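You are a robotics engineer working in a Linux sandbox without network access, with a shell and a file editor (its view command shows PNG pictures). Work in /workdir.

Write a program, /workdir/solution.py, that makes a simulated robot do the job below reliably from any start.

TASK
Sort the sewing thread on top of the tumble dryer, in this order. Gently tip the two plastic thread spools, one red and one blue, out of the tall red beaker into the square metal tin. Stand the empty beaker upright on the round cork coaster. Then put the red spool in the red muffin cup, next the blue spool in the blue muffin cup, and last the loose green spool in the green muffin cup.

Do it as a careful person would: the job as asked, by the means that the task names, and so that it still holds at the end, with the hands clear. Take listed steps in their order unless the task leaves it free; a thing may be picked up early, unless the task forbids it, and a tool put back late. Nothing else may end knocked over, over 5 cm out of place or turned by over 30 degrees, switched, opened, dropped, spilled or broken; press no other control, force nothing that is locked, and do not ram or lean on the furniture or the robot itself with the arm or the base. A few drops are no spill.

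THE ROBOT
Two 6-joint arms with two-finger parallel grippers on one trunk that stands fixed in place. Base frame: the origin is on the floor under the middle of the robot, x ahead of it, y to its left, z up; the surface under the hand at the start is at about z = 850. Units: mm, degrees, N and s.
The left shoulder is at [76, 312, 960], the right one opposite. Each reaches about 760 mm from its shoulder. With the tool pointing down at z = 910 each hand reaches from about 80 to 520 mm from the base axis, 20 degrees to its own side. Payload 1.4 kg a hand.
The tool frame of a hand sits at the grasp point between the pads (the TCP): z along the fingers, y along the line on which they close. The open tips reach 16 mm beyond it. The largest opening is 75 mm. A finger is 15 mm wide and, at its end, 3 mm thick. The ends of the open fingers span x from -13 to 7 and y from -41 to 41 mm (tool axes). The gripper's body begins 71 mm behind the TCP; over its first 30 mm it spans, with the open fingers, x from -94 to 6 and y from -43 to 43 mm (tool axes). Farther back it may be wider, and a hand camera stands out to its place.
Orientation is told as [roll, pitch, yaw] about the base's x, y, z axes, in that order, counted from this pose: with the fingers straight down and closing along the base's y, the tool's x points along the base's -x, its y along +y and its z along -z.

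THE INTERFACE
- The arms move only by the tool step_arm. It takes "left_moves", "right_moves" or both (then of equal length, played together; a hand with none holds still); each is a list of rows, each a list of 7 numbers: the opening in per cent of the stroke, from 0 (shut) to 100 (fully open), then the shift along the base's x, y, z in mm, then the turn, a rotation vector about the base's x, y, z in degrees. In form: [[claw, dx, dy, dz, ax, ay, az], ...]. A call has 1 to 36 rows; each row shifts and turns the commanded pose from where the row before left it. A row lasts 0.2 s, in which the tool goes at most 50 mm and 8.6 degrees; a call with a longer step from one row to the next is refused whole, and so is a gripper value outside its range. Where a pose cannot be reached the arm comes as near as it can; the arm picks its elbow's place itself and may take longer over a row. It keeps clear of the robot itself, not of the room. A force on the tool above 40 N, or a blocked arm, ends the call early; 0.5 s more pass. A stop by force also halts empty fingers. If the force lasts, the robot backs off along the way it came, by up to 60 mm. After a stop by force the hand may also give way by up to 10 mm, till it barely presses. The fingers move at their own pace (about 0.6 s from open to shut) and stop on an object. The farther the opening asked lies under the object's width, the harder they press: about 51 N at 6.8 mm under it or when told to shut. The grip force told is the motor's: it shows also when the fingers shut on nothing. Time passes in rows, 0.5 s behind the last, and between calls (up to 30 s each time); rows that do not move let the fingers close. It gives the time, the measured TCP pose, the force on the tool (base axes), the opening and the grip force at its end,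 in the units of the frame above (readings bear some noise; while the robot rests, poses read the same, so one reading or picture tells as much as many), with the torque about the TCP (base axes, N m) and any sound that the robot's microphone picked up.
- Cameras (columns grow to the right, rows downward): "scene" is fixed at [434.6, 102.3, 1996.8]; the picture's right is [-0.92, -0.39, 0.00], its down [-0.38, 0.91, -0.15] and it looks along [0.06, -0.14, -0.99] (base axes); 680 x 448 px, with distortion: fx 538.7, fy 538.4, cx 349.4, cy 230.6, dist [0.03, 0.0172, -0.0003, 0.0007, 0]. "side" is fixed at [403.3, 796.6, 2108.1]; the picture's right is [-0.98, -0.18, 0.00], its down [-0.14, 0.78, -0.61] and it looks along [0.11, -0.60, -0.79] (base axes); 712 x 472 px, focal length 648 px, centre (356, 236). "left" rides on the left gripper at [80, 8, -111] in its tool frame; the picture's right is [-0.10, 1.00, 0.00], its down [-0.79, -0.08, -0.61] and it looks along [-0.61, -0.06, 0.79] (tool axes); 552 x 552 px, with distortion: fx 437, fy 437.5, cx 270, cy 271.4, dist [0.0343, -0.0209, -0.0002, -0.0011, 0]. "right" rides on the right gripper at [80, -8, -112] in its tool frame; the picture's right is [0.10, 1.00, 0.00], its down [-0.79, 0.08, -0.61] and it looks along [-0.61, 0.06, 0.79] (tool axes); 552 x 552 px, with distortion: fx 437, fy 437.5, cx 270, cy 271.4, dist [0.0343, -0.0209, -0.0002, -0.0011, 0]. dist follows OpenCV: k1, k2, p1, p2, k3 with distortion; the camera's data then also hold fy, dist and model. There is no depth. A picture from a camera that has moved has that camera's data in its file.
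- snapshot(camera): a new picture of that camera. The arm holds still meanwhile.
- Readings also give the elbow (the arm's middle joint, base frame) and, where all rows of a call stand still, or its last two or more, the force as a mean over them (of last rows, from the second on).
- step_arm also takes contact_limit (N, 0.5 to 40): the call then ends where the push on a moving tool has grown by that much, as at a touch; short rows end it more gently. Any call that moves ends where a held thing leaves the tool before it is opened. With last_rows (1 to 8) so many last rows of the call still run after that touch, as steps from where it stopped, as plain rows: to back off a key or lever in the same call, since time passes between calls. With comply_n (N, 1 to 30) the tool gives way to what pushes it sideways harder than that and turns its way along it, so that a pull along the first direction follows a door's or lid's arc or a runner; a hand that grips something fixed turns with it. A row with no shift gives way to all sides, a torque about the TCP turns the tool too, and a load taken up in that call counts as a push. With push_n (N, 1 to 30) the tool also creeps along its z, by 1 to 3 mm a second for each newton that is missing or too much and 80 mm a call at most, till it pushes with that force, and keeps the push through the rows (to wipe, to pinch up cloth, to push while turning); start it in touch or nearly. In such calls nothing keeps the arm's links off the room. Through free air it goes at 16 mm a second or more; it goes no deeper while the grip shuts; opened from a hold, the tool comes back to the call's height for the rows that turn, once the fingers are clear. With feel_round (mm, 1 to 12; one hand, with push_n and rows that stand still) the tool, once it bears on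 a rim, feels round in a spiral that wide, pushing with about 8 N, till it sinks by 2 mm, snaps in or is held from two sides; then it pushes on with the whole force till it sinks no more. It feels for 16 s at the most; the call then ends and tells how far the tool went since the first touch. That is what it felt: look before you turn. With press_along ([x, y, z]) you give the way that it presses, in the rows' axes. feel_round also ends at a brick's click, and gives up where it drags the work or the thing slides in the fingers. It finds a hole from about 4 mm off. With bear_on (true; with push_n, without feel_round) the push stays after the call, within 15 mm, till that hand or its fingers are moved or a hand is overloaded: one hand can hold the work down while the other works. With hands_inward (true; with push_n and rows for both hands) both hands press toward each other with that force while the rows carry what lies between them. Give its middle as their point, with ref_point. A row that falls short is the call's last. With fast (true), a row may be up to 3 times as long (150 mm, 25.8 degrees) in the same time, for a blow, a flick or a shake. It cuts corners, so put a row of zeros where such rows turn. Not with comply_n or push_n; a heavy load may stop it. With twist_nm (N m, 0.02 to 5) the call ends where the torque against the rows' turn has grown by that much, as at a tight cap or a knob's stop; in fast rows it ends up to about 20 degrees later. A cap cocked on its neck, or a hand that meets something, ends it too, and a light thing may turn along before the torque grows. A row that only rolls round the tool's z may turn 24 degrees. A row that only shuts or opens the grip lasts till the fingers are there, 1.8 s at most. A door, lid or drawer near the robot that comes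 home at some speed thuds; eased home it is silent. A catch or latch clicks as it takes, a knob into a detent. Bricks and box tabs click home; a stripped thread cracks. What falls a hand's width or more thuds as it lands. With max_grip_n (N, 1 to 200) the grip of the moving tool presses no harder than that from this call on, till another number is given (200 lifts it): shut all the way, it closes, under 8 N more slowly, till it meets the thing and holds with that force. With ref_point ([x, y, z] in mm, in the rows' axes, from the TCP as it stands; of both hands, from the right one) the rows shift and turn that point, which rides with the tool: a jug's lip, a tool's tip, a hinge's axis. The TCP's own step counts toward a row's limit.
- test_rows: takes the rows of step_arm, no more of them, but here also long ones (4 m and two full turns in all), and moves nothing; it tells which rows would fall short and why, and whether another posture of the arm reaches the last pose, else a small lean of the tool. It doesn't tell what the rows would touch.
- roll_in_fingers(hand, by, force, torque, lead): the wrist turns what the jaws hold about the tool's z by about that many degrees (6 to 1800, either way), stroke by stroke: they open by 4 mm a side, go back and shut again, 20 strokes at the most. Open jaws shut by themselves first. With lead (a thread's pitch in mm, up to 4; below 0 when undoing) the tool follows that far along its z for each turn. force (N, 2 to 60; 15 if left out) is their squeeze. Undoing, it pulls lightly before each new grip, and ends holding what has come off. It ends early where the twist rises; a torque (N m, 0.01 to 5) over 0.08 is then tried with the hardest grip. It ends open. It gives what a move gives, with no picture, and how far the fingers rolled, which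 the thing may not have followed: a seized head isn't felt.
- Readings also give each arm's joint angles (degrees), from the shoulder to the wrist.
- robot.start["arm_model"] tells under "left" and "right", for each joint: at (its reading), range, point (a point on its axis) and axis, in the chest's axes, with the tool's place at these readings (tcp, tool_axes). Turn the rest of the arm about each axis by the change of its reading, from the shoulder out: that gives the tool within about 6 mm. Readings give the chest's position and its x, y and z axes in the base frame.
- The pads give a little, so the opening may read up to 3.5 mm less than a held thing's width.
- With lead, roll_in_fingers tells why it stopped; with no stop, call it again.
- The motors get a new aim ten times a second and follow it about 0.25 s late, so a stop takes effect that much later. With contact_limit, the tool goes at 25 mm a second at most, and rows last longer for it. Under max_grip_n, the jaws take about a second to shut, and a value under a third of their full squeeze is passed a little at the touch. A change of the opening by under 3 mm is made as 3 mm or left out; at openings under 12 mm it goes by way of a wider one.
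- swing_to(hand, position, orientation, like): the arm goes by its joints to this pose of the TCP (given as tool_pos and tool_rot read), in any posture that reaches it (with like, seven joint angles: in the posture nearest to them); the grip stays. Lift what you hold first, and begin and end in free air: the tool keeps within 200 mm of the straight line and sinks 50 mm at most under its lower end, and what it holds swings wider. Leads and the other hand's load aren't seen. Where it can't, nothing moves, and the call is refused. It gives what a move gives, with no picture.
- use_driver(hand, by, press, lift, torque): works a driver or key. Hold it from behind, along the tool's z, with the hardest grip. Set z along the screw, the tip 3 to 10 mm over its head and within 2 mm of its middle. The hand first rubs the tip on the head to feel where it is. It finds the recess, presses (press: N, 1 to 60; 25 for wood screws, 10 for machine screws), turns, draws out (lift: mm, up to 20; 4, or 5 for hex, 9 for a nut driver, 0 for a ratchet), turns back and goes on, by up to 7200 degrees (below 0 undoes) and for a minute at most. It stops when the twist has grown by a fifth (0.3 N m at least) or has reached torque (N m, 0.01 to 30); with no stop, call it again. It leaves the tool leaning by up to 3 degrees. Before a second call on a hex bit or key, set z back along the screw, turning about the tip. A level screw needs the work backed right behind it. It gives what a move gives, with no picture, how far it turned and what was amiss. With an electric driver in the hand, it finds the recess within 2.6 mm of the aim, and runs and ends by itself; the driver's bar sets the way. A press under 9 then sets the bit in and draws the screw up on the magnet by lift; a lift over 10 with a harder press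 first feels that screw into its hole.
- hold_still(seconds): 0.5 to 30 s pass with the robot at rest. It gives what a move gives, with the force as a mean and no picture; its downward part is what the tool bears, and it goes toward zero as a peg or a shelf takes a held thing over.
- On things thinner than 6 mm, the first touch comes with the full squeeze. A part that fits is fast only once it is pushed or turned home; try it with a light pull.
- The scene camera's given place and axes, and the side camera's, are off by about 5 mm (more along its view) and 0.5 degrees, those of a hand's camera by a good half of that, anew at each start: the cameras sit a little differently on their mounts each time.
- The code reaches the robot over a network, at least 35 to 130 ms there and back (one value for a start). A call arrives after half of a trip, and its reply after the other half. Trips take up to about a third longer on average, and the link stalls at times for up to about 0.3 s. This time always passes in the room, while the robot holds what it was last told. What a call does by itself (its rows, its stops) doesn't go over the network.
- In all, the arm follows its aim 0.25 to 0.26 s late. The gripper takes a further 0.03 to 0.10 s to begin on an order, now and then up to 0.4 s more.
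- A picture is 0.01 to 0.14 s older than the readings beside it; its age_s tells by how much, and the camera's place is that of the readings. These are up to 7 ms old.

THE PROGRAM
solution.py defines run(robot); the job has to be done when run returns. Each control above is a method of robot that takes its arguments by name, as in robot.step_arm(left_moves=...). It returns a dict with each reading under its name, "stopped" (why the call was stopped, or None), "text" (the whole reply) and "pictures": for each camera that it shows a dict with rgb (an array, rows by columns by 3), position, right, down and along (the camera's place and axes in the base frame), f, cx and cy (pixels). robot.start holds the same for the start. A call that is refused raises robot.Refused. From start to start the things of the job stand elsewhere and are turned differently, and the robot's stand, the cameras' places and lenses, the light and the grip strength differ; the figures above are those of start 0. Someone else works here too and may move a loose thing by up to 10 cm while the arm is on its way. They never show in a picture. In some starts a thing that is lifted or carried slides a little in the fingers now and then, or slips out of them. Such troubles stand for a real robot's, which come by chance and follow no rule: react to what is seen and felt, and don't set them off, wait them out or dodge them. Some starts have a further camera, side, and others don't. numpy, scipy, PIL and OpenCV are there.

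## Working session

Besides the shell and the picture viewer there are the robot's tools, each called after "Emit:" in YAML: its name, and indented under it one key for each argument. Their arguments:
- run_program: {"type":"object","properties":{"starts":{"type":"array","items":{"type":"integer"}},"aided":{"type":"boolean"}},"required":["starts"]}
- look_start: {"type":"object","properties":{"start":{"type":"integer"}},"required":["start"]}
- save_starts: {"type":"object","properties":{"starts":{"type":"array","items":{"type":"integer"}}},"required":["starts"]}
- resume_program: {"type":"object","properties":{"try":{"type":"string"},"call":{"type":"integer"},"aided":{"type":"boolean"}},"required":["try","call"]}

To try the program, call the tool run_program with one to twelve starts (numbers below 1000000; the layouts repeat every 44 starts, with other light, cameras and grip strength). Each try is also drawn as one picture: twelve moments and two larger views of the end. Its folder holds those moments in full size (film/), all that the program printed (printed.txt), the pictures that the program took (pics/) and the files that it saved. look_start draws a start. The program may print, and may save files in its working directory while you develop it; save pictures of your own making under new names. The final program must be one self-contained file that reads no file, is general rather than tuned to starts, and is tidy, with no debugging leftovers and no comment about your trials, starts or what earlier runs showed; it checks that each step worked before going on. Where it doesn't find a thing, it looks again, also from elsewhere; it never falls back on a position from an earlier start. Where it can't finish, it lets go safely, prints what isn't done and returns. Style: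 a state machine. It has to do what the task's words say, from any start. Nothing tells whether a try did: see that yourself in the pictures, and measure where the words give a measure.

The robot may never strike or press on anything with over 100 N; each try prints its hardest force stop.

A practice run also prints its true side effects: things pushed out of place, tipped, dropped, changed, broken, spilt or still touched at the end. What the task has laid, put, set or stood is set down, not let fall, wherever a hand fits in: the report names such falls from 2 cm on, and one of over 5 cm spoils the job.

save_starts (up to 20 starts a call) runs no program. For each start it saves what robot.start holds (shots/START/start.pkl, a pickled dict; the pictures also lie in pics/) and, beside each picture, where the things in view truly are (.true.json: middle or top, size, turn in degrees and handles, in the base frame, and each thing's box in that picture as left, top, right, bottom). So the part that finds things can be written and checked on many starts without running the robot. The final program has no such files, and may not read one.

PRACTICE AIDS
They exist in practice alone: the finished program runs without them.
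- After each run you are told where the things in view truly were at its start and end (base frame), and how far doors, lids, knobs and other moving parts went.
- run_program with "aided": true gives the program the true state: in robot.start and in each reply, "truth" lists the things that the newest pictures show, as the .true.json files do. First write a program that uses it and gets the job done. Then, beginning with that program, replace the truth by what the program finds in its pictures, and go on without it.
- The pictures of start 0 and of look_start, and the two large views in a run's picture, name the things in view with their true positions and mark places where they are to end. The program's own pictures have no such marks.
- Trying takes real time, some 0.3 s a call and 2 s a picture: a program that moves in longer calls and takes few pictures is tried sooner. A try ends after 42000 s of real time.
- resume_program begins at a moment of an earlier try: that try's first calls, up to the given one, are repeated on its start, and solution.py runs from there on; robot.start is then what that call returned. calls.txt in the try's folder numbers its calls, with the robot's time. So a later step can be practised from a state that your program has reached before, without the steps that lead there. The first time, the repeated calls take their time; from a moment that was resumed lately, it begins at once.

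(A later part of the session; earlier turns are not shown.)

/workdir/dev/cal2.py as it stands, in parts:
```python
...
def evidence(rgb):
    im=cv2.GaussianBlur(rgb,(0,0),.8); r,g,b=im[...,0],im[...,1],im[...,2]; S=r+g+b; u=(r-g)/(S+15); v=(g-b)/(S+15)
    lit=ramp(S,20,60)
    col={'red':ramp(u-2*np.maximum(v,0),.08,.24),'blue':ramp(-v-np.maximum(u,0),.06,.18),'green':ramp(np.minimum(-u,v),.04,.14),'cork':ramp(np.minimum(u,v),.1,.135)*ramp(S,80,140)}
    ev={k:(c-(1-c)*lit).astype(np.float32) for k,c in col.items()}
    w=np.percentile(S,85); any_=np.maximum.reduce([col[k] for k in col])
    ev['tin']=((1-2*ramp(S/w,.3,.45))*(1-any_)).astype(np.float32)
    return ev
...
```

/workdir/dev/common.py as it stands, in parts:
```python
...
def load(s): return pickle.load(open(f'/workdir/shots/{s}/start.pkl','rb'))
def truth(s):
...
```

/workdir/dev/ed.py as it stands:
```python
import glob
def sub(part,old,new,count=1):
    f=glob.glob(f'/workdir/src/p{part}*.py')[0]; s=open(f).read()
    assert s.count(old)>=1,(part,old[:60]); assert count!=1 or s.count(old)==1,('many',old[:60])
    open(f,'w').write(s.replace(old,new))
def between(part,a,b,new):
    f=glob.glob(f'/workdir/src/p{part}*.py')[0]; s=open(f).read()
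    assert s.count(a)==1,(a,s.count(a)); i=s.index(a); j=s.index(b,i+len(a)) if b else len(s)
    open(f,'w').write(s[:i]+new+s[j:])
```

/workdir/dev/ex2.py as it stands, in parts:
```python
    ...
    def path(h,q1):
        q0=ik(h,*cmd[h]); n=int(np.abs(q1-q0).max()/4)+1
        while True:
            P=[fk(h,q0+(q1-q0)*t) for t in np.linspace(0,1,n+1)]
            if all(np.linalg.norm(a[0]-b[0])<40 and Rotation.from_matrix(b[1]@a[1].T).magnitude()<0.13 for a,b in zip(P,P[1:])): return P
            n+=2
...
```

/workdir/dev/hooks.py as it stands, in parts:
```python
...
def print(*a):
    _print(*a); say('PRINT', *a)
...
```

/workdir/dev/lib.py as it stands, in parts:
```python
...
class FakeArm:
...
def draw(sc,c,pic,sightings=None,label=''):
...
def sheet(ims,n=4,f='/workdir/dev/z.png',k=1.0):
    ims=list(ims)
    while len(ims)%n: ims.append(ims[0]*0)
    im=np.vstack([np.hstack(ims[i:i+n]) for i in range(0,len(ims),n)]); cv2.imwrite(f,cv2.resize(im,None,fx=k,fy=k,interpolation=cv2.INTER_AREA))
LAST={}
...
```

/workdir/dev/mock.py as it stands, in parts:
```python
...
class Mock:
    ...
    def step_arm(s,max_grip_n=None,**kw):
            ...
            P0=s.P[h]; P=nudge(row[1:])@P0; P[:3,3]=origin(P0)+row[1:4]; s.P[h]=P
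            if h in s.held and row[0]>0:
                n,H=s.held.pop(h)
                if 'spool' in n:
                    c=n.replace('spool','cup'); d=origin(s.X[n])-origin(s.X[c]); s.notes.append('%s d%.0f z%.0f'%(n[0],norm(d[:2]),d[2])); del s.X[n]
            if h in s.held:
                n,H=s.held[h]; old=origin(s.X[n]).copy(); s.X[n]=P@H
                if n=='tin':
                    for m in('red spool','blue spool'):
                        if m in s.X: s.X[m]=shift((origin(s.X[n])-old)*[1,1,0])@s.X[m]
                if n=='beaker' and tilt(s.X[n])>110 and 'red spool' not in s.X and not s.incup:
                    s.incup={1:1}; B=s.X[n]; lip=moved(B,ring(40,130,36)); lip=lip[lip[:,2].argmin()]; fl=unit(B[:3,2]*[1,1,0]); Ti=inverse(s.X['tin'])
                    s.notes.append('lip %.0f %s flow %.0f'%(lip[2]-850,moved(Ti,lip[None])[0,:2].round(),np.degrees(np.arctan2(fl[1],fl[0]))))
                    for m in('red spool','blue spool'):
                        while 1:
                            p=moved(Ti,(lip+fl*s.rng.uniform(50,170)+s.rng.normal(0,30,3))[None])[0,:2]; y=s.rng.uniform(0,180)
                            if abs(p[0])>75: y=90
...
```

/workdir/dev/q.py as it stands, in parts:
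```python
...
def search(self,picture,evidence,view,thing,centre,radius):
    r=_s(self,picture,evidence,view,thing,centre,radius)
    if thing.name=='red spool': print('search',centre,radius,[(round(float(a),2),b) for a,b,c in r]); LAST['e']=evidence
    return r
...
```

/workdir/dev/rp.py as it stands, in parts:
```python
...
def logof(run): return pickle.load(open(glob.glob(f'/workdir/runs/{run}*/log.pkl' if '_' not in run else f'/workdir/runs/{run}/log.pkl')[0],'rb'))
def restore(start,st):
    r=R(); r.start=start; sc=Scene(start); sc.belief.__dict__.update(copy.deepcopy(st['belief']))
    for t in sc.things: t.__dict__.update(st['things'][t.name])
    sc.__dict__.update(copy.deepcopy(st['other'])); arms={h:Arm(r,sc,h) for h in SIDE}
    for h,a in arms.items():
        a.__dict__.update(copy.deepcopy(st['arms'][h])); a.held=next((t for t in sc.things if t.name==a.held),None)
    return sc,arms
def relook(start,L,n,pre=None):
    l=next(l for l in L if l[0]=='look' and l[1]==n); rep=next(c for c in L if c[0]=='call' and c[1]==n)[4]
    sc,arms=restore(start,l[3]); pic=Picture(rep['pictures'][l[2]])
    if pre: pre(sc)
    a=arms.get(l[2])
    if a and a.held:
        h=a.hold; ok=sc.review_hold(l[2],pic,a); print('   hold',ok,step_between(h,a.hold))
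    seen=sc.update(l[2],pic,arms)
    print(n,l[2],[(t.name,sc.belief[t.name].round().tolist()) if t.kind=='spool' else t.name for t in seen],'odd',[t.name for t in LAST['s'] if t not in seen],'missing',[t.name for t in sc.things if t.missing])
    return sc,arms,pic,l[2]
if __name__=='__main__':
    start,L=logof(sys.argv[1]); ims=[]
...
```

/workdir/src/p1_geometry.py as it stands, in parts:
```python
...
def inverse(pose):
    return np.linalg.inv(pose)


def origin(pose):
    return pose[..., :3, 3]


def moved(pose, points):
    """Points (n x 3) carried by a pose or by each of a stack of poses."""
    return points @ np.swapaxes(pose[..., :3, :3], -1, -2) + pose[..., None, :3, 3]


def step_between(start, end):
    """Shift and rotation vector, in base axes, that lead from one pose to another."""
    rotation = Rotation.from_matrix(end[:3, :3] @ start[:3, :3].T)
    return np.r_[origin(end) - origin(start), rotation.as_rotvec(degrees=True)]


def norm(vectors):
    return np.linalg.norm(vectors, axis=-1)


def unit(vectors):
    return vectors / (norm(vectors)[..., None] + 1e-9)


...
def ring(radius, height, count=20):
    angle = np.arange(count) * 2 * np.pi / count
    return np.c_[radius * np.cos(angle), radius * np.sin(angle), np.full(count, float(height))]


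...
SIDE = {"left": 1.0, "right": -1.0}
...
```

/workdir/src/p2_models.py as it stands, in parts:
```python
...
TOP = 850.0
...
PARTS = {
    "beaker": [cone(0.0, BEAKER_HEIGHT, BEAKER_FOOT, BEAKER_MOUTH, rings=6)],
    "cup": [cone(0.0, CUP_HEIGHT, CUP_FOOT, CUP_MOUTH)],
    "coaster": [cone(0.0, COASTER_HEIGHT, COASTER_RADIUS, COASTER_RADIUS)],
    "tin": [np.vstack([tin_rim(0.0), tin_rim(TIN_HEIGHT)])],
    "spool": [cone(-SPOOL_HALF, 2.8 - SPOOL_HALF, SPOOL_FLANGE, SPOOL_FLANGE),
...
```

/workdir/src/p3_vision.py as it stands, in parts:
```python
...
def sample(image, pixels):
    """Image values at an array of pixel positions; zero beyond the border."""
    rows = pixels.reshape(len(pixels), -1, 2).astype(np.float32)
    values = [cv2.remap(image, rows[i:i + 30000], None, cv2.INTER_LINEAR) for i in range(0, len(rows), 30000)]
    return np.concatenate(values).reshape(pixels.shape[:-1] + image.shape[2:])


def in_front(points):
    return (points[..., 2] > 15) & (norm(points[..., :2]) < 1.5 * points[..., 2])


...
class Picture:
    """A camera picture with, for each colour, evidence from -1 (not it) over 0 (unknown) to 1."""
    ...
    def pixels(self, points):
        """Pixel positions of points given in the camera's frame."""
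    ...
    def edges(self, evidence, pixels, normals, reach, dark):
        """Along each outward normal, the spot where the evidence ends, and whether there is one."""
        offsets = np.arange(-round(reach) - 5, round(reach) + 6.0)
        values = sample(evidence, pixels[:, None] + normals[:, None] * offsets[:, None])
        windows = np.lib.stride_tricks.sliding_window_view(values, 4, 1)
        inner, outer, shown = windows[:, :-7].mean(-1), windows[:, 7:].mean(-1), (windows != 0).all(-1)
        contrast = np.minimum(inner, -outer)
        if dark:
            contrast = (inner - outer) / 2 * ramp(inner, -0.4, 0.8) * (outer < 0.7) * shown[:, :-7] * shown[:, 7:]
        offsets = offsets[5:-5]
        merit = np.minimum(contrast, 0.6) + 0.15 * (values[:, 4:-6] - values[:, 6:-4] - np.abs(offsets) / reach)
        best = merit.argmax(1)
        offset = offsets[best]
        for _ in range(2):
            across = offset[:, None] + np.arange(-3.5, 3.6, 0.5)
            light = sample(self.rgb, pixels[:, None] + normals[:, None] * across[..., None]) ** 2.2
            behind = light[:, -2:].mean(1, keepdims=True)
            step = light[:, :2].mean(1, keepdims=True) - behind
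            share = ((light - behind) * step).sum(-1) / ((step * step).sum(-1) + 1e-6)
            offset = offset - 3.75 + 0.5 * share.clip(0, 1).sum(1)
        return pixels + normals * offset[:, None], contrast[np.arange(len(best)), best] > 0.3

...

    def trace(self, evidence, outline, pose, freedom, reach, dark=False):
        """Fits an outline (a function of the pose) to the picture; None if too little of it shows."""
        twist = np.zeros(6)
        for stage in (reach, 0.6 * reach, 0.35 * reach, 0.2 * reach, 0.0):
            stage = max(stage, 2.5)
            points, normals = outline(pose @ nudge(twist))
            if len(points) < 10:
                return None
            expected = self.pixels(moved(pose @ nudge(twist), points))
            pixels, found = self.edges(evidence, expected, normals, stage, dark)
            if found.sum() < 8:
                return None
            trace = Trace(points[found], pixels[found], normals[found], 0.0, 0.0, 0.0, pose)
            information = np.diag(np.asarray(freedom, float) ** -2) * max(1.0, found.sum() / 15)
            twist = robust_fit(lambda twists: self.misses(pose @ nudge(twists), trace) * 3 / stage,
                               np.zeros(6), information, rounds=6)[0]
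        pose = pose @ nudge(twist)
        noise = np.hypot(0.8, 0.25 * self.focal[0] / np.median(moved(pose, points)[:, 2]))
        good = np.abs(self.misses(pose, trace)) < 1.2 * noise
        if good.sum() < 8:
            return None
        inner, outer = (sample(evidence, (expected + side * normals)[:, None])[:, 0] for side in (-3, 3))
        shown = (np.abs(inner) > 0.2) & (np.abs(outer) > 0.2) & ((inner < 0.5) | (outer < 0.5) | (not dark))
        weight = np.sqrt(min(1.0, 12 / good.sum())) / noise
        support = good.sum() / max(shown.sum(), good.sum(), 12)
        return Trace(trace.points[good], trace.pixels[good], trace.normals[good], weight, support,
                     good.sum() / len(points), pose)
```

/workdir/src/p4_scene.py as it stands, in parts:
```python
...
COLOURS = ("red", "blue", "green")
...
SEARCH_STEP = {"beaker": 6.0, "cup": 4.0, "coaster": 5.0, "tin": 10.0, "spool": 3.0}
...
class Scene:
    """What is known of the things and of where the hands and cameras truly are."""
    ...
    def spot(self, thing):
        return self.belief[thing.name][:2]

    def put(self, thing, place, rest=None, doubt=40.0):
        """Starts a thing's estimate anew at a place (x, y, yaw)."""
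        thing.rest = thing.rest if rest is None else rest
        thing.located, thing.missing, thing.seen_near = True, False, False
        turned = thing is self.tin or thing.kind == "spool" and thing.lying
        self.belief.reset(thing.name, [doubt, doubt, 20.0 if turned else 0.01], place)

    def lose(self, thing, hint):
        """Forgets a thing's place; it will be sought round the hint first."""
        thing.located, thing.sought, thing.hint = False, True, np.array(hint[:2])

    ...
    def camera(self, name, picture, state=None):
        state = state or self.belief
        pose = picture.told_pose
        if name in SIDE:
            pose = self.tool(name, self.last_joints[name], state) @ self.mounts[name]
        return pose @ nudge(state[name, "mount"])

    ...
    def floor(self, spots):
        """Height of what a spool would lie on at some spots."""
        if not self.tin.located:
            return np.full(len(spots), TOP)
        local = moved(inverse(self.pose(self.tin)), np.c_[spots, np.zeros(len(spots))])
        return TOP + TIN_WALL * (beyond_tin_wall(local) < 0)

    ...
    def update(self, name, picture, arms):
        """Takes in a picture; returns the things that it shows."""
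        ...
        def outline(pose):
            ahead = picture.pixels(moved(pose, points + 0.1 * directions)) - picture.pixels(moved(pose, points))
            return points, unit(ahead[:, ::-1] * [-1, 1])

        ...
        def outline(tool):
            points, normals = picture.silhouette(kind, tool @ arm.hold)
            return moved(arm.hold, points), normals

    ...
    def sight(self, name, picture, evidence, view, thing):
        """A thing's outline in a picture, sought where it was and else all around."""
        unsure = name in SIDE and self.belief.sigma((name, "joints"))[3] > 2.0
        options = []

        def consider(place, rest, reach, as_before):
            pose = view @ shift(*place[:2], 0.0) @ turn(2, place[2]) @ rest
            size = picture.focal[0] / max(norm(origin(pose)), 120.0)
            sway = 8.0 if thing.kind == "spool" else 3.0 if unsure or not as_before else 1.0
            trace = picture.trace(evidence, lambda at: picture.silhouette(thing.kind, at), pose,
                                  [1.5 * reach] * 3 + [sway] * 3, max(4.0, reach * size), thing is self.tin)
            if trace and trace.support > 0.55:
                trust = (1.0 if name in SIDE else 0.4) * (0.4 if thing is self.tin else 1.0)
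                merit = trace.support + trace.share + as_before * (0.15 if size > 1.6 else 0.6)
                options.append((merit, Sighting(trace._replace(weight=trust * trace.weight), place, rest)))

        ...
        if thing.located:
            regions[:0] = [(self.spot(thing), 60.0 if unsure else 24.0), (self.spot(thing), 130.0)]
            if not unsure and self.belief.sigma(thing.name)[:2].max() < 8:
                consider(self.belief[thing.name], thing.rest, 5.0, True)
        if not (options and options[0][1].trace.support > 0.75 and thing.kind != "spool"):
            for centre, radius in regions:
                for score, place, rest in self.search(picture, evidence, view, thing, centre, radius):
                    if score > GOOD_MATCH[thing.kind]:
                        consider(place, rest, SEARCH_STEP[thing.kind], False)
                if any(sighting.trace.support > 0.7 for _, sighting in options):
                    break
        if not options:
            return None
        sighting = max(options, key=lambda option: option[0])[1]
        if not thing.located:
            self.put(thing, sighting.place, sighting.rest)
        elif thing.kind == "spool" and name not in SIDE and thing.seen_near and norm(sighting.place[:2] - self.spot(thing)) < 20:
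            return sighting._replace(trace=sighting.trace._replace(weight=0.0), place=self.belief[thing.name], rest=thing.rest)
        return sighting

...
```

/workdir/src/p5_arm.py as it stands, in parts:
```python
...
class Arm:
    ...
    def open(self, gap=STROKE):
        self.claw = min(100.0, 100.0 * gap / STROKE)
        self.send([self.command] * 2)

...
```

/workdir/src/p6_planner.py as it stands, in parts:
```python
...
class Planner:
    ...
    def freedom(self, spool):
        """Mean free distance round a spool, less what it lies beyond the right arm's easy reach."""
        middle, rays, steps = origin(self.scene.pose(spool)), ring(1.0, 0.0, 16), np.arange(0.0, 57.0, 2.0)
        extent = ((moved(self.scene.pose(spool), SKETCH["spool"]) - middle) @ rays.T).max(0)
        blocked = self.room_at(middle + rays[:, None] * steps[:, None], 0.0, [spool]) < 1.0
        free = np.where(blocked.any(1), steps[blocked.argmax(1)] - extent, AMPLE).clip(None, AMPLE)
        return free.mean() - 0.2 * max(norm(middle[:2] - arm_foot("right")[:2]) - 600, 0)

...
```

View /workdir/dev/z.png

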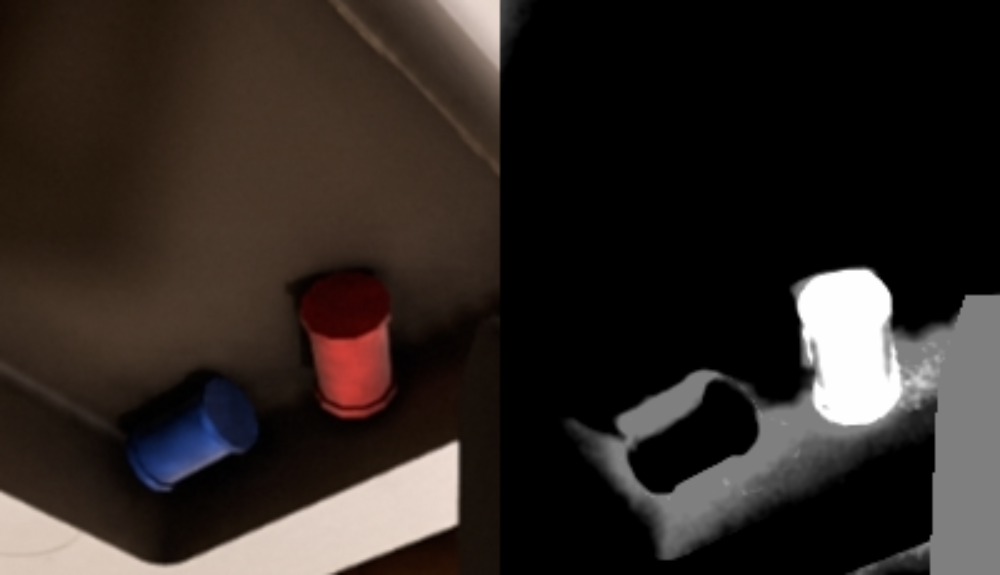

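```bash
cd /workdir/dev; cat > vreg.py <<'E'
"""Replay hand-camera looks with spools forgotten; compare with truth."""
from rp import *
import os,multiprocessing as mp
def th(r):
    T=r.get('truth'); return (T['things'] if isinstance(T,dict) else T) or []
def cases():
    C=[]
    for f in sorted(glob.glob('/workdir/runs/0*/log.pkl')):
        run=f.split('/')[-2]; cf=f'/workdir/dev/cache/{run}.pkl'
        if not os.path.exists(cf):
            D=pickle.load(open(f,'rb')); out=[]
            if len(D)==2 and run>='007':
                start,L=D; rep={l[1]:l[4] for l in L if l[0]=='call'}; last=None
                for l in L:
                    if l[0]!='look' or len(out)>=14: continue
                    st=l[3]; r=rep[l[1]]; sp=[t for t in th(r) if 'spool' in t['name'] and t['centre'][2]<880]
                    if not st['things']['red spool']['sought'] and not st['things']['blue spool']['sought'] or not sp: continue
                    key=(l[2],tuple(np.round(np.array(r['pictures'][l[2]]['position'])/15)),tuple(np.round(np.ravel([t['centre'] for t in sp])/5)))
                    if key in [o[-1] for o in out]: continue
                    out.append((run,l[1],l[2],st,r['pictures'][l[2]],th(r),key))
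                out=(start,out)
            os.makedirs('/workdir/dev/cache',exist_ok=True); pickle.dump(out,open(cf,'wb'))
        C.append(cf)
    return C
def one(cf):
    D=pickle.load(open(cf,'rb')); res=[]
    if not D: return res
    start,out=D
    for run,n,c,st,shot,T,_ in out:
        sc,arms=restore(start,st); pic=Picture(shot)
        if not sc.tin.located: continue
        for t in sc.things: t.seen_near=False
        S=[t for t in sc.spools.values() if t.sought and t not in [a.held for a in arms.values()]]
        for t in S: sc.lose(t,sc.spot(t) if t.located else sc.spot(sc.tin))
        sc.update(c,pic,arms)
        tt=[t for t in T if 'tin' in t['name'].split()]; off=sc.spot(sc.tin)-tt[0]['centre'][:2] if tt else 0
        for t in T:
            if 'spool' not in t['name'] or t['centre'][2]>880: continue
            if any('muffin' in u['name'] and norm(np.subtract(u['centre'],t['centre'])[:2])<25 for u in T): continue
            best=min([s for s in S if s.located],key=lambda s:norm(sc.spot(s)-off-t['centre'][:2]),default=None)
            e=norm(sc.spot(best)-off-t['centre'][:2]) if best else 99
            res.append((run,n,c,'miss' if e>22 else 'pose' if best.lying!=(abs(t['tilt']-90)<40) or e>9 else 'ok',tuple(t['centre'][:2])))
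        for s in S:
            if s.located and min(norm(sc.spot(s)-off-t['centre'][:2]) for t in T if 'spool' in t['name'])>22: res.append((run,n,c,'FALSE',s.name))
    return res
if __name__=='__main__':
    R_=sum(mp.Pool(2).map(one,cases(),1),[])
    for k in ('right','left','scene','side'): print(k,dict(Counter(r[3] for r in R_ if r[2]==k)))
    print([(r[0][1:3]+r[0][9:],r[1],r[3][0]) for r in R_ if r[3]=='FALSE' or r[2]=='right' and r[3]!='ok'])
E
time python3 vreg.py; python3 - <<'E'
from ed import *
sub(3,"        contrast = np.minimum(inner, -outer)\n","        contrast = np.minimum(inner, np.maximum(-outer, (0.45 - 0.5 * outer) * shown[:, 7:]))\n")
E
python3 vreg.py
```

```text
right {'miss': 76, 'ok': 22, 'pose': 4}
left {'miss': 55, 'pose': 2, 'ok': 1}
scene {'ok': 31, 'miss': 7, 'pose': 11, 'FALSE': 3}
side {'miss': 14, 'pose': 11, 'ok': 21, 'FALSE': 3}
[('0714', 43, 'm'), ('0714', 43, 'm'), ('072', 49, 'm'), ('072', 49, 'm'), ('072', 49, 'm'), ('072', 51, 'm'), ('072', 51, 'm'), ('072', 51, 'm'), ('072', 62, 'm'), ('072', 62, 'm'), ('072', 64, 'm'), ('072', 76, 'm'), ('072', 76, 'm'), ('072', 78, 'm'), ('072', 80, 'm'), ('072', 80, 'm'), ('072', 93, 'm'), ('0721', 44, 'm'), ('0721', 49, 'm'), ('0721', 49, 'p'), ('0721', 49, 'm'), ('0721', 65, 'm'), ('0721', 70, 'm'), ('0721', 70, 'm'), ('0721', 86, 'm'), ('0721', 88, 'm'), ('0721', 88, 'm'), ('0721', 90, 'm'), ('0721', 94, 'm'), ('0721', 107, 'm'), ('0721', 107, 'm'), ('0726', 82, 'm'), ('0726', 82, 'm'), ('0726', 82, 'm'), ('0726', 84, 'm'), ('0726', 84, 'm'), ('0726', 84, 'm'), ('0726', 88, 'm'), ('0726', 88, 'm'), ('0726', 88, 'm'), ('0726', 91, 'm'), ('0726', 91, 'm'), ('0726', 91, 'm'), ('0726', 93, 'm'), ('0726', 93, 'm'), ('0726', 96, 'm'), ('0726', 96, 'm'), ('0726', 96, 'm'), ('0726', 106, 'm'),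 ('0726', 106, 'm'), ('0726', 106, 'm'), ('0726', 108, 'm'), ('0726', 108, 'm'), ('0726', 108, 'm'), ('0726', 110, 'm'), ('0726', 110, 'm'), ('074', 60, 'm'), ('074', 62, 'm'), ('074', 62, 'm'), ('074', 77, 'm'), ('074', 79, 'm'), ('074', 79, 'm'), ('074', 88, 'm'), ('074', 90, 'm'), ('074', 92, 'm'), ('074', 92, 'm'), ('0810', 40, 'm'), ('0810', 40, 'm'), ('0810', 42, 'm'), ('0810', 42, 'm'), ('0810', 69, 'p'), ('0810', 69, 'm'), ('0810', 71, 'm'), ('0810', 71, 'm'), ('082', 41, 'p'), ('082', 43, 'm'), ('082', 72, 'm'), ('082', 72, 'm'), ('082', 72, 'p'), ('084', 70, 'F'), ('084', 70, 'F'), ('084', 70, 'F'), ('084', 74, 'F'), ('084', 74, 'F'), ('084', 74, 'F'), ('089', 48, 'm')]
right {'ok': 31, 'miss': 65, 'pose': 6}
left {'miss': 55, 'pose': 2, 'ok': 1}
scene {'ok': 31, 'miss': 6, 'pose': 12, 'FALSE': 3}
side {'miss': 14, 'pose': 12, 'ok': 20, 'FALSE': 3}
[('0714', 43, 'm'), ('072', 49, 'm'), ('072', 49, 'm'), ('072', 51, 'p'), ('072', 51, 'm'), ('072', 51, 'm'), ('072', 62, 'm'), ('072', 62, 'm'), ('072', 64, 'm'), ('072', 76, 'm'), ('072', 76, 'm'), ('072', 78, 'm'), ('072', 80, 'm'), ('072', 80, 'm'), ('072', 93, 'm'), ('0721', 44, 'm'), ('0721', 49, 'p'), ('0721', 49, 'm'), ('0721', 65, 'm'), ('0721', 70, 'm'), ('0721', 70, 'm'), ('0721', 86, 'm'), ('0721', 88, 'm'), ('0721', 88, 'm'), ('0721', 90, 'm'), ('0721', 94, 'm'), ('0721', 107, 'm'), ('0726', 82, 'm'), ('0726', 82, 'm'), ('0726', 82, 'm'), ('0726', 84, 'm'), ('0726', 84, 'm'), ('0726', 88, 'm'), ('0726', 88, 'm'), ('0726', 88, 'm'), ('0726', 91, 'm'), ('0726', 91, 'm'), ('0726', 91, 'm'), ('0726', 93, 'm'), ('0726', 93, 'm'), ('0726', 96, 'm'), ('0726', 96, 'm'), ('0726', 106, 'm'), ('0726', 106, 'm'), ('0726', 108, 'm'), ('0726', 108, 'm'), ('0726', 108, 'm'), ('0726', 110, 'm'), ('0726', 110, 'm'), ('074',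 60, 'm'), ('074', 62, 'm'), ('074', 77, 'm'), ('074', 79, 'm'), ('074', 79, 'm'), ('074', 88, 'm'), ('074', 90, 'm'), ('074', 92, 'm'), ('0810', 40, 'p'), ('0810', 40, 'm'), ('0810', 42, 'm'), ('0810', 42, 'm'), ('0810', 69, 'p'), ('0810', 69, 'm'), ('0810', 71, 'm'), ('0810', 71, 'm'), ('082', 41, 'p'), ('082', 43, 'm'), ('082', 72, 'm'), ('082', 72, 'm'), ('082', 72, 'p'), ('084', 70, 'F'), ('084', 70, 'F'), ('084', 70, 'F'), ('084', 74, 'F'), ('084', 74, 'F'), ('084', 74, 'F'), ('089', 48, 'm')]
real	0m14.553s
user	0m25.636s
sys	0m1.524s
```

```bash
cd /workdir/dev; python3 - <<'E'
s=open('vreg.py').read()
s=s.replace("            best=min(","""            P=moved(inverse(sc.camera(c,pic)),np.r_[off+np.array(t['centre'][:2]),t['centre'][2]]+np.vstack([ring(9,0,8),ring(5,6,4)]))
            if max((sample(pic.evidence[k],pic.pixels(P)[:,None])[:,0]*in_front(P)>.4).mean() for k in COLOURS)<.55: continue
            best=min(""")
open('vreg.py','w').write(s)
E
python3 vreg.py; cat > q.py <<'E'
from rp import *
start,L=logof('008_start10')
_t=Picture.trace; IM=[]
def trace(self,evidence,outline,pose,freedom,reach,dark=False):
    r=_t(self,evidence,outline,pose,freedom,reach,dark)
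    if freedom[3]==8:
        print(origin(pose),reach,r and (round(r.support,2),round(r.share,2),step_between(pose,r.pose)))
        c=self.pixels(origin(pose)).astype(int); im=cv2.resize((255*(self.rgb[c[1]-40:c[1]+40,c[0]-40:c[0]+40,::-1]/255)**.6).astype(np.uint8),None,fx=4,fy=4,interpolation=cv2.INTER_CUBIC)
        for P,col in ((pose,(255,0,255)),)+(((r.pose,(0,255,255)),) if r else ()):
            for u in self.pixels(moved(P,outline(P)[0])): cv2.circle(im,tuple(((u-c+40.5)*4).astype(int).tolist()),2,col,-1)
        for u in r.pixels if r else []: cv2.circle(im,tuple(((u-c+40.5)*4).astype(int).tolist()),2,(0,255,0),-1)
        IM.append(im)
    return r
Picture.trace=trace
relook(start,L,42); sheet(IM[:8],4)
E
python3 q.py
```

```text
right {'ok': 31, 'miss': 15, 'pose': 6}
left {'miss': 10, 'pose': 2, 'ok': 1}
scene {'ok': 31, 'pose': 12, 'miss': 2, 'FALSE': 3}
side {'miss': 7, 'pose': 12, 'ok': 20, 'FALSE': 3}
[('072', 49, 'm'), ('072', 51, 'p'), ('072', 51, 'm'), ('072', 80, 'm'), ('0721', 49, 'p'), ('0721', 88, 'm'), ('0726', 82, 'm'), ('0726', 82, 'm'), ('0726', 84, 'm'), ('0726', 88, 'm'), ('0726', 91, 'm'), ('0726', 108, 'm'), ('0726', 108, 'm'), ('0810', 40, 'p'), ('0810', 40, 'm'), ('0810', 42, 'm'), ('0810', 69, 'p'), ('0810', 69, 'm'), ('0810', 71, 'm'), ('082', 41, 'p'), ('082', 72, 'p'), ('084', 70, 'F'), ('084', 70, 'F'), ('084', 70, 'F'), ('084', 74, 'F'), ('084', 74, 'F'), ('084', 74, 'F')]
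[ 55.6 -26.9 353.2] 4.0 (np.float64(0.46), np.float64(0.33), array([ 0.5, -2.5, -1.3,  2.7, -3.1, -4.2]))
[ 57.9 -25.8 365.3] 4.0 (np.float64(0.3), np.float64(0.27), array([ 0.2, -5.5, -2.7, -0.1,  0.9,  0.3]))
[ 55.5 -26.9 353.2] 4.0 (np.float64(0.44), np.float64(0.31), array([ 0.6, -2.6, -1.3,  2.7, -3.2, -4.2]))
[ 57.8 -25.8 365.4] 4.0 (np.float64(0.33), np.float64(0.29), array([ 0.3, -6.5, -0.6,  3.8, -0.3,  0.7]))
[  7.2  -5.6 397.4] 5.497161036416779 (np.float64(1.0), np.float64(0.43), array([-1.9,  7.9,  1.6,  1.9, -1.4,  1.8]))
[  5.1   2.7 409.6] 4.0 (np.float64(1.0), np.float64(0.41), array([ 0.2, -0.4, -3.9,  0.9, -3.3,  2.7]))
[-148.4 -206.3  111.8] 7.87024581314292 None
42 right ['blue cup', 'coaster', 'tin', ('blue spool', [549.0, 130.0, -6.0])] odd [] missing []Traceback (most recent call last):
  File "/workdir/dev/q.py", line 15, in <module>
    relook(start,L,42); sheet(IM[:8],4)
                        ~~~~~^^^^^^^^^^
  File "/workdir/dev/lib.py", line 34, in sheet
    im=np.vstack([np.hstack(ims[i:i+n]) for i in range(0,len(ims),n)]); cv2.imwrite(f,cv2.resize(im,None,fx=k,fy=k,interpolation=cv2.INTER_AREA))
                  ~~~~~~~~~^^^^^^^^^^^^
    return _nx.concatenate(arrs, 1, dtype=dtype, casting=casting)
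           ~~~~~~~~~~~~~~~^^^^^^^^^^^^^^^^^^^^^^^^^^^^^^^^^^^^^^^
ValueError: all the input array dimensions except for the concatenation axis must match exactly, but along dimension 0, the array at index 0 has size 320 and the array at index 2 has size 200
```

View /workdir/dev/z.png

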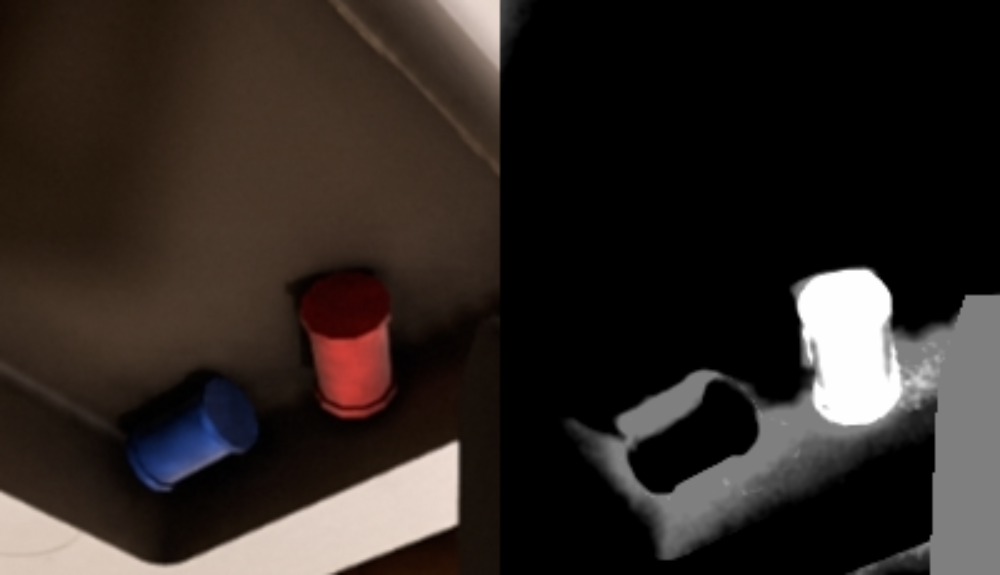

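```bash
cd /workdir/dev; sed -i 's/sheet(IM\[:8\],4)/sheet([IM[0],IM[1],IM[4],IM[5]],4)/' q.py; python3 q.py >/dev/null
```

```text
(no output)
```

View /workdir/dev/z.png

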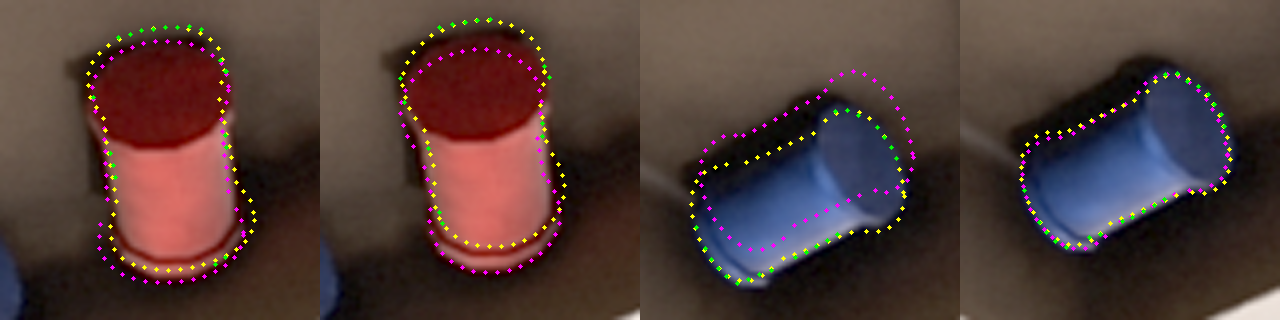

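```bash
cd /workdir/dev; cat t1.py | head -20; cp ../src/p3_vision.py /tmp/p3_old.py; python3 - <<'E'
from ed import *
sub(3,'''            share = ((light - behind) * step).sum(-1) / ((step * step).sum(-1) + 1e-6)
''','''            shade = unit(behind + 300.0) * (not dark)
            hue = step - 0.9 * (step * shade).sum(-1, keepdims=True) * shade
            share = ((light - behind) * hue).sum(-1) / ((step * hue).sum(-1) + 1e-6)
''')
E
python3 vreg.py; cat > cmp.py <<'E'
from rp import *
import multiprocessing as mp
def one(s):
    r=load(s); T=truth(s); sc=Scene(r); arms={h:FakeArm(r,h) for h in SIDE}; o=[]
    for c in [k for k in r['pictures'] if k not in SIDE]+list(SIDE):
        seen=sc.update(c,Picture(r['pictures'][c]),arms); o+=[(t.kind,c in SIDE,LAST['s'][t].trace.support,LAST['s'][t].trace.share) for t in seen]
    off=np.median([sc.spot(t)-T[t.name.replace(' ','_')][:2] for t in sc.things if t.located and t.name.replace(' ','_') in T],0)
    return o,[(s,t.name,norm(sc.spot(t)-T[t.name.replace(' ','_')][:2]-off) if t.located else 99) for t in sc.things if t.name.replace(' ','_') in T and t.sought]
if __name__=='__main__':
    Z=mp.Pool(2).map(one,STARTS); O=sum([z[0] for z in Z],[]); E=sum([z[1] for z in Z],[])
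    for k in PARTS:
        print(k,*['%s n%d sup %.2f sh %.2f'%('hand' if h else 'fixed',len(a),*np.mean(a,0)) for h in (0,1) for a in [[o[2:] for o in O if o[0]==k and o[1]==h]] if a],'err %.2f'%np.mean([e[2] for e in E if e[1].endswith(k) and e[2]<8]))
    print([(a,b,round(c)) for a,b,c in E if c>=8])
E
python3 cmp.py; cp ../src/p3_vision.py /tmp/p3_new.py; cp /tmp/p3_old.py ../src/p3_vision.py; python3 cmp.py; cp /tmp/p3_new.py ../src/p3_vision.py
```

```text
from lib import *
import sys
for s in ([int(a) for a in sys.argv[1:]] or STARTS):
    st=load(s); T=truth(s); sc=Scene(st); arms={h:FakeArm(st,h) for h in SIDE}; t0=time.time(); o=[]
    for c in('scene','side'):
        seen=sc.update(c,Picture(st['pictures'][c]),arms); o.append(errs(sc,T,seen))
    print(s,' | '.join(o),'%.1fs'%(time.time()-t0),flush=True)
right {'pose': 8, 'ok': 29, 'miss': 14}
left {'miss': 10, 'pose': 2, 'FALSE': 1, 'ok': 1}
scene {'pose': 9, 'ok': 35, 'FALSE': 3, 'miss': 1}
side {'miss': 7, 'pose': 10, 'ok': 22, 'FALSE': 3}
[('0714', 43, 'p'), ('072', 49, 'm'), ('072', 51, 'p'), ('072', 80, 'm'), ('0721', 49, 'p'), ('0721', 88, 'm'), ('0726', 82, 'm'), ('0726', 82, 'm'), ('0726', 84, 'm'), ('0726', 88, 'm'), ('0726', 91, 'm'), ('0726', 96, 'm'), ('0726', 108, 'm'), ('0726', 108, 'm'), ('0810', 40, 'p'), ('0810', 40, 'm'), ('0810', 42, 'm'), ('0810', 69, 'p'), ('0810', 69, 'm'), ('0810', 71, 'p'), ('082', 41, 'p'), ('082', 46, 'F'), ('082', 72, 'p'), ('084', 70, 'F'), ('084', 70, 'F'), ('084', 70, 'F'), ('084', 74, 'F'), ('084', 74, 'F'), ('084', 74, 'F')]
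beaker fixed n83 sup 0.91 sh 0.86 err 1.56
cup fixed n252 sup 0.84 sh 0.82 err 0.71
coaster fixed n75 sup 0.97 sh 0.91 hand n6 sup 0.83 sh 0.66 err 1.42
tin fixed n85 sup 0.96 sh 0.83 err 1.49
spool fixed n48 sup 0.96 sh 0.89 hand n12 sup 0.94 sh 0.64 err 1.73
[(1, 'green spool', 11), (2, 'coaster', 13), (4, 'green spool', 11), (6, 'green spool', 99), (7, 'red cup', 12), (7, 'green spool', 11), (11, 'green spool', 14), (12, 'green spool', 8), (14, 'green spool', 99), (16, 'coaster', 9), (20, 'beaker', 99), (22, 'green spool', 13), (28, 'green spool', 8), (29, 'coaster', 15), (33, 'green spool', 15)]
beaker fixed n83 sup 0.85 sh 0.80 err 1.49
cup fixed n242 sup 0.81 sh 0.79 err 0.72
coaster fixed n75 sup 0.94 sh 0.89 hand n5 sup 0.88 sh 0.69 err 1.37
tin fixed n85 sup 0.97 sh 0.83 err 1.42
spool fixed n48 sup 0.95 sh 0.88 hand n12 sup 0.94 sh 0.63 err 1.66
[(1, 'green spool', 12), (2, 'coaster', 16), (4, 'green spool', 14), (6, 'green spool', 99), (7, 'green spool', 11), (11, 'green spool', 14), (12, 'green spool', 10), (14, 'green spool', 99), (16, 'coaster', 12), (20, 'beaker', 99), (22, 'green spool', 14), (29, 'coaster', 14), (33, 'green spool', 15)]
```

```bash
cd /workdir/dev; python3 q.py | head -4
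```

```text
[ 55.6 -26.9 353.2] 4.0 (np.float64(0.34), np.float64(0.26), array([ 0.6, -2.3,  0.1, -0.9,  1.8, -3.3]))
[ 57.9 -25.8 365.3] 4.0 (np.float64(0.4), np.float64(0.34), array([ 0.4, -2.5, -2.1, -1.2, -1.4,  1.5]))
[ 55.5 -26.9 353.2] 4.0 (np.float64(0.32), np.float64(0.25), array([ 0.4, -2.4, -0.5, -0.3,  1.2, -1.6]))
[ 57.8 -25.8 365.4] 4.0 (np.float64(0.54), np.float64(0.43), array([ 0.4, -2.5, -2.2, -0.7, -1.8,  0.7]))
```

View /workdir/dev/z.png

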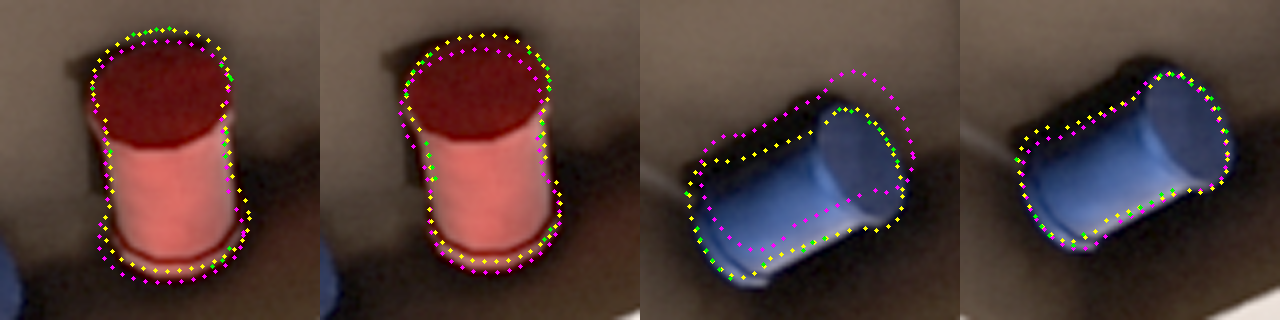

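```bash
cd /workdir/dev; python3 - <<'E'
from ed import *
sub(3,"def trace(self, evidence, outline, pose, freedom, reach, dark=False):","def trace(self, evidence, outline, pose, freedom, reach, dark=False, blur=0.3):")
sub(3,"np.hypot(0.8, 0.25 * self.focal[0]","np.hypot(0.8, blur * self.focal[0]")
sub(4,"max(4.0, reach * size), thing is self.tin)","max(4.0, reach * size), thing is self.tin,\n                                  0.9 if thing.kind == \"spool\" else 0.3)")
sub(4,'''                        consider(place, rest, SEARCH_STEP[thing.kind], False)
''','''                        consider(place, rest, SEARCH_STEP[thing.kind], False)
                        glimpses.append((score, place, rest))
''')
sub(4,"        options = []\n","        options, glimpses = [], []\n")
sub(4,'''        if not options:
            return None
''','''        if not options:
            if thing.kind == "spool" and glimpses and (thing.missing or not thing.located):
                score, place, rest = max(glimpses, key=lambda glimpse: glimpse[0])
                if score > 0.65 and self.floor(place[None, :2])[0] > TOP:
                    self.put(thing, place, rest, 10.0)
            return None
''')
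E
python3 vreg.py
```

```text
right {'pose': 7, 'ok': 33, 'miss': 12}
left {'miss': 10, 'pose': 2, 'FALSE': 1, 'ok': 1}
scene {'pose': 12, 'ok': 32, 'FALSE': 3, 'miss': 1}
side {'miss': 4, 'pose': 10, 'ok': 25, 'FALSE': 3}
[('0714', 43, 'p'), ('072', 49, 'm'), ('072', 51, 'p'), ('072', 51, 'm'), ('072', 80, 'm'), ('0721', 88, 'm'), ('0726', 82, 'm'), ('0726', 82, 'm'), ('0726', 84, 'm'), ('0726', 91, 'm'), ('0726', 108, 'm'), ('0726', 108, 'm'), ('0810', 40, 'p'), ('0810', 40, 'm'), ('0810', 69, 'p'), ('0810', 69, 'm'), ('0810', 71, 'p'), ('082', 41, 'p'), ('082', 46, 'F'), ('082', 72, 'p'), ('084', 70, 'F'), ('084', 70, 'F'), ('084', 70, 'F'), ('084', 74, 'F'), ('084', 74, 'F'), ('084', 74, 'F')]
```

```bash
cd /workdir/dev; cat > vshow.py <<'E'
from vreg import *
ims=[]
for a in sys.argv[1:]:
    run,n=a.split(':'); start,out=pickle.load(open('cache/0%s_start%s.pkl'%(run[:2],run[2:]),'rb'))
    _,n,c,st,shot,T,_=next(o for o in out if o[1]==int(n)); sc,arms=restore(start,st); pic=Picture(shot)
    for t in sc.spools.values():
        t.seen_near=False
        if t.sought and t not in [a.held for a in arms.values()]: sc.lose(t,sc.spot(t) if t.located else sc.spot(sc.tin))
    sc.update(c,pic,arms); ims.append(draw(sc,c,pic,LAST['s'],a))
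sheet(ims,4,k=.66)
E
python3 vshow.py 072:49 072:51 072:80 0721:88 0726:82 0726:91 0810:71 082:46
```

```text
(no output)
```

View /workdir/dev/z.png

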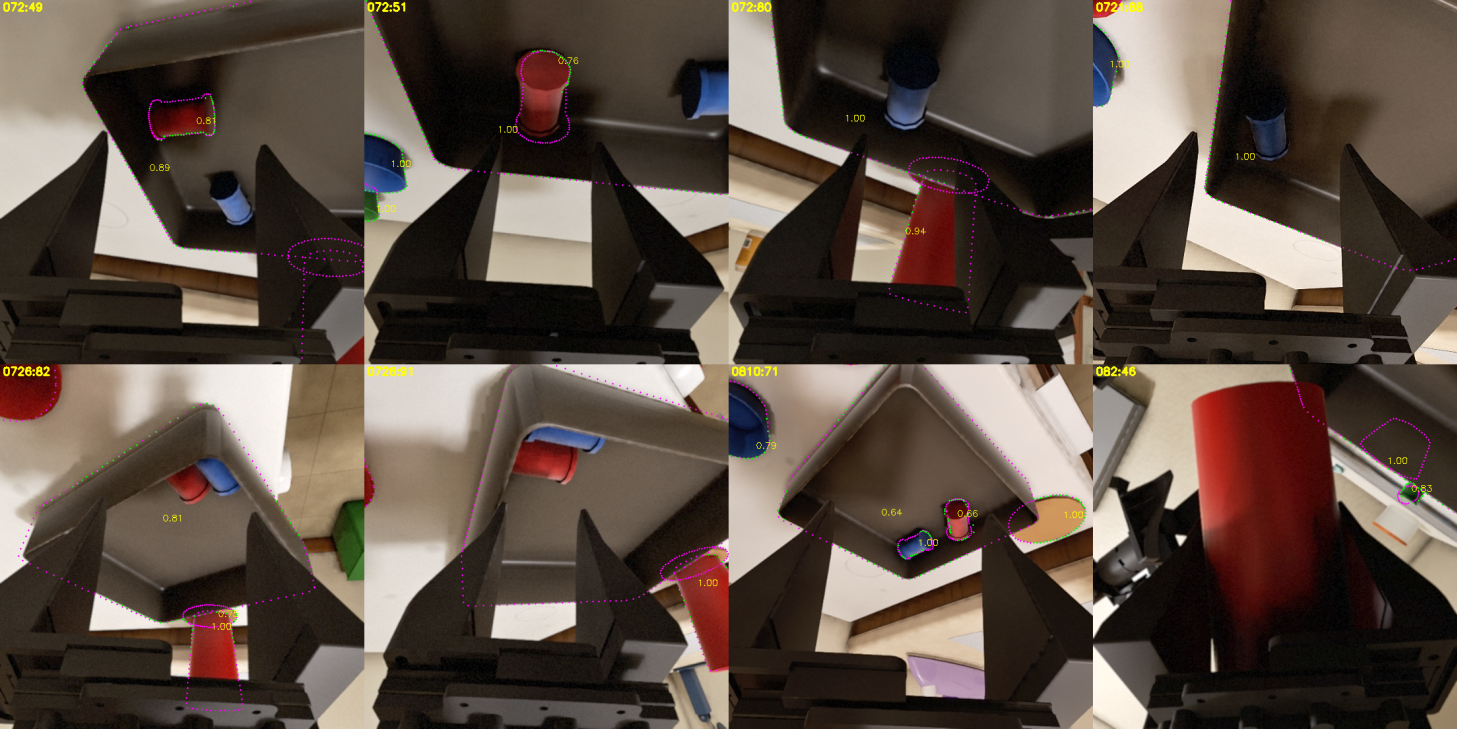

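```bash
cd /workdir/dev; cat > q.py <<'E'
from vreg import *
rows=[[],[],[]]
for a,(u,v) in (('072:49',(348,305)),('072:80',(276,130)),('0721:88',(262,185)),('0810:71',(282,272)),('0726:82',(305,170)),('072:51',(272,140))):
    run,n=a.split(':'); start,out=pickle.load(open('cache/0%s_start%s.pkl'%(run[:2],run[2:]),'rb'))
    shot=next(o for o in out if o[1]==int(n))[4]; pic=Picture(shot); s=np.s_[v-80:v+80,u-70:u+70]; k='red' if a=='072:51' else 'blue'
    B=cv2.GaussianBlur(pic.rgb,(0,0),1.5)
    print(a,*[B[v+d,u].round().astype(int) for d in (-70,-40,-25,0,25,40,70)])
    rows[0].append((255*(pic.rgb[s][:,:,::-1]/255)**.6)); rows[1].append(np.dstack([127+127*pic.evidence[k][s]]*3))
    r,g,b=np.moveaxis(cv2.GaussianBlur(pic.rgb,(0,0),1.)[s],-1,0); rows[2].append(np.dstack([127+500*((b-r) if k=='blue' else r-g-.1*(r+g+b))/(r+g+b+15)]*3))
cv2.imwrite('z.png',cv2.resize(np.vstack([np.hstack(r) for r in rows]).clip(0,255).astype(np.uint8),None,fx=1.4,fy=1.4))
E
python3 q.py
```

```text
072:49 [52 43 34] [1 1 1] [1 1 3] [ 55  81 148] [ 79  86 116] [3 3 2] [22 16  9]
072:80 [1 1 1] [1 2 4] [1 2 5] [1 2 5] [22 29 53] [40 50 82] [2 1 2]
0721:88 [3 2 2] [1 1 2] [1 1 1] [12 22 43] [17 24 43] [19 26 45] [8 5 3]
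0810:71 [68 52 40] [66 51 39] [36 27 21] [19 37 84] [4 3 2] [15  8  5] [208 191 178]
0726:82 [35 26 18] [34 24 15] [10 11 22] [45 11 12] [86 11  9] [72 58 46] [76 62 50]
072:51 [23 15 10] [68 11  9] [77 14 11] [130  34  30] [82 17 12] [65  8  5] [3 1 1]
```

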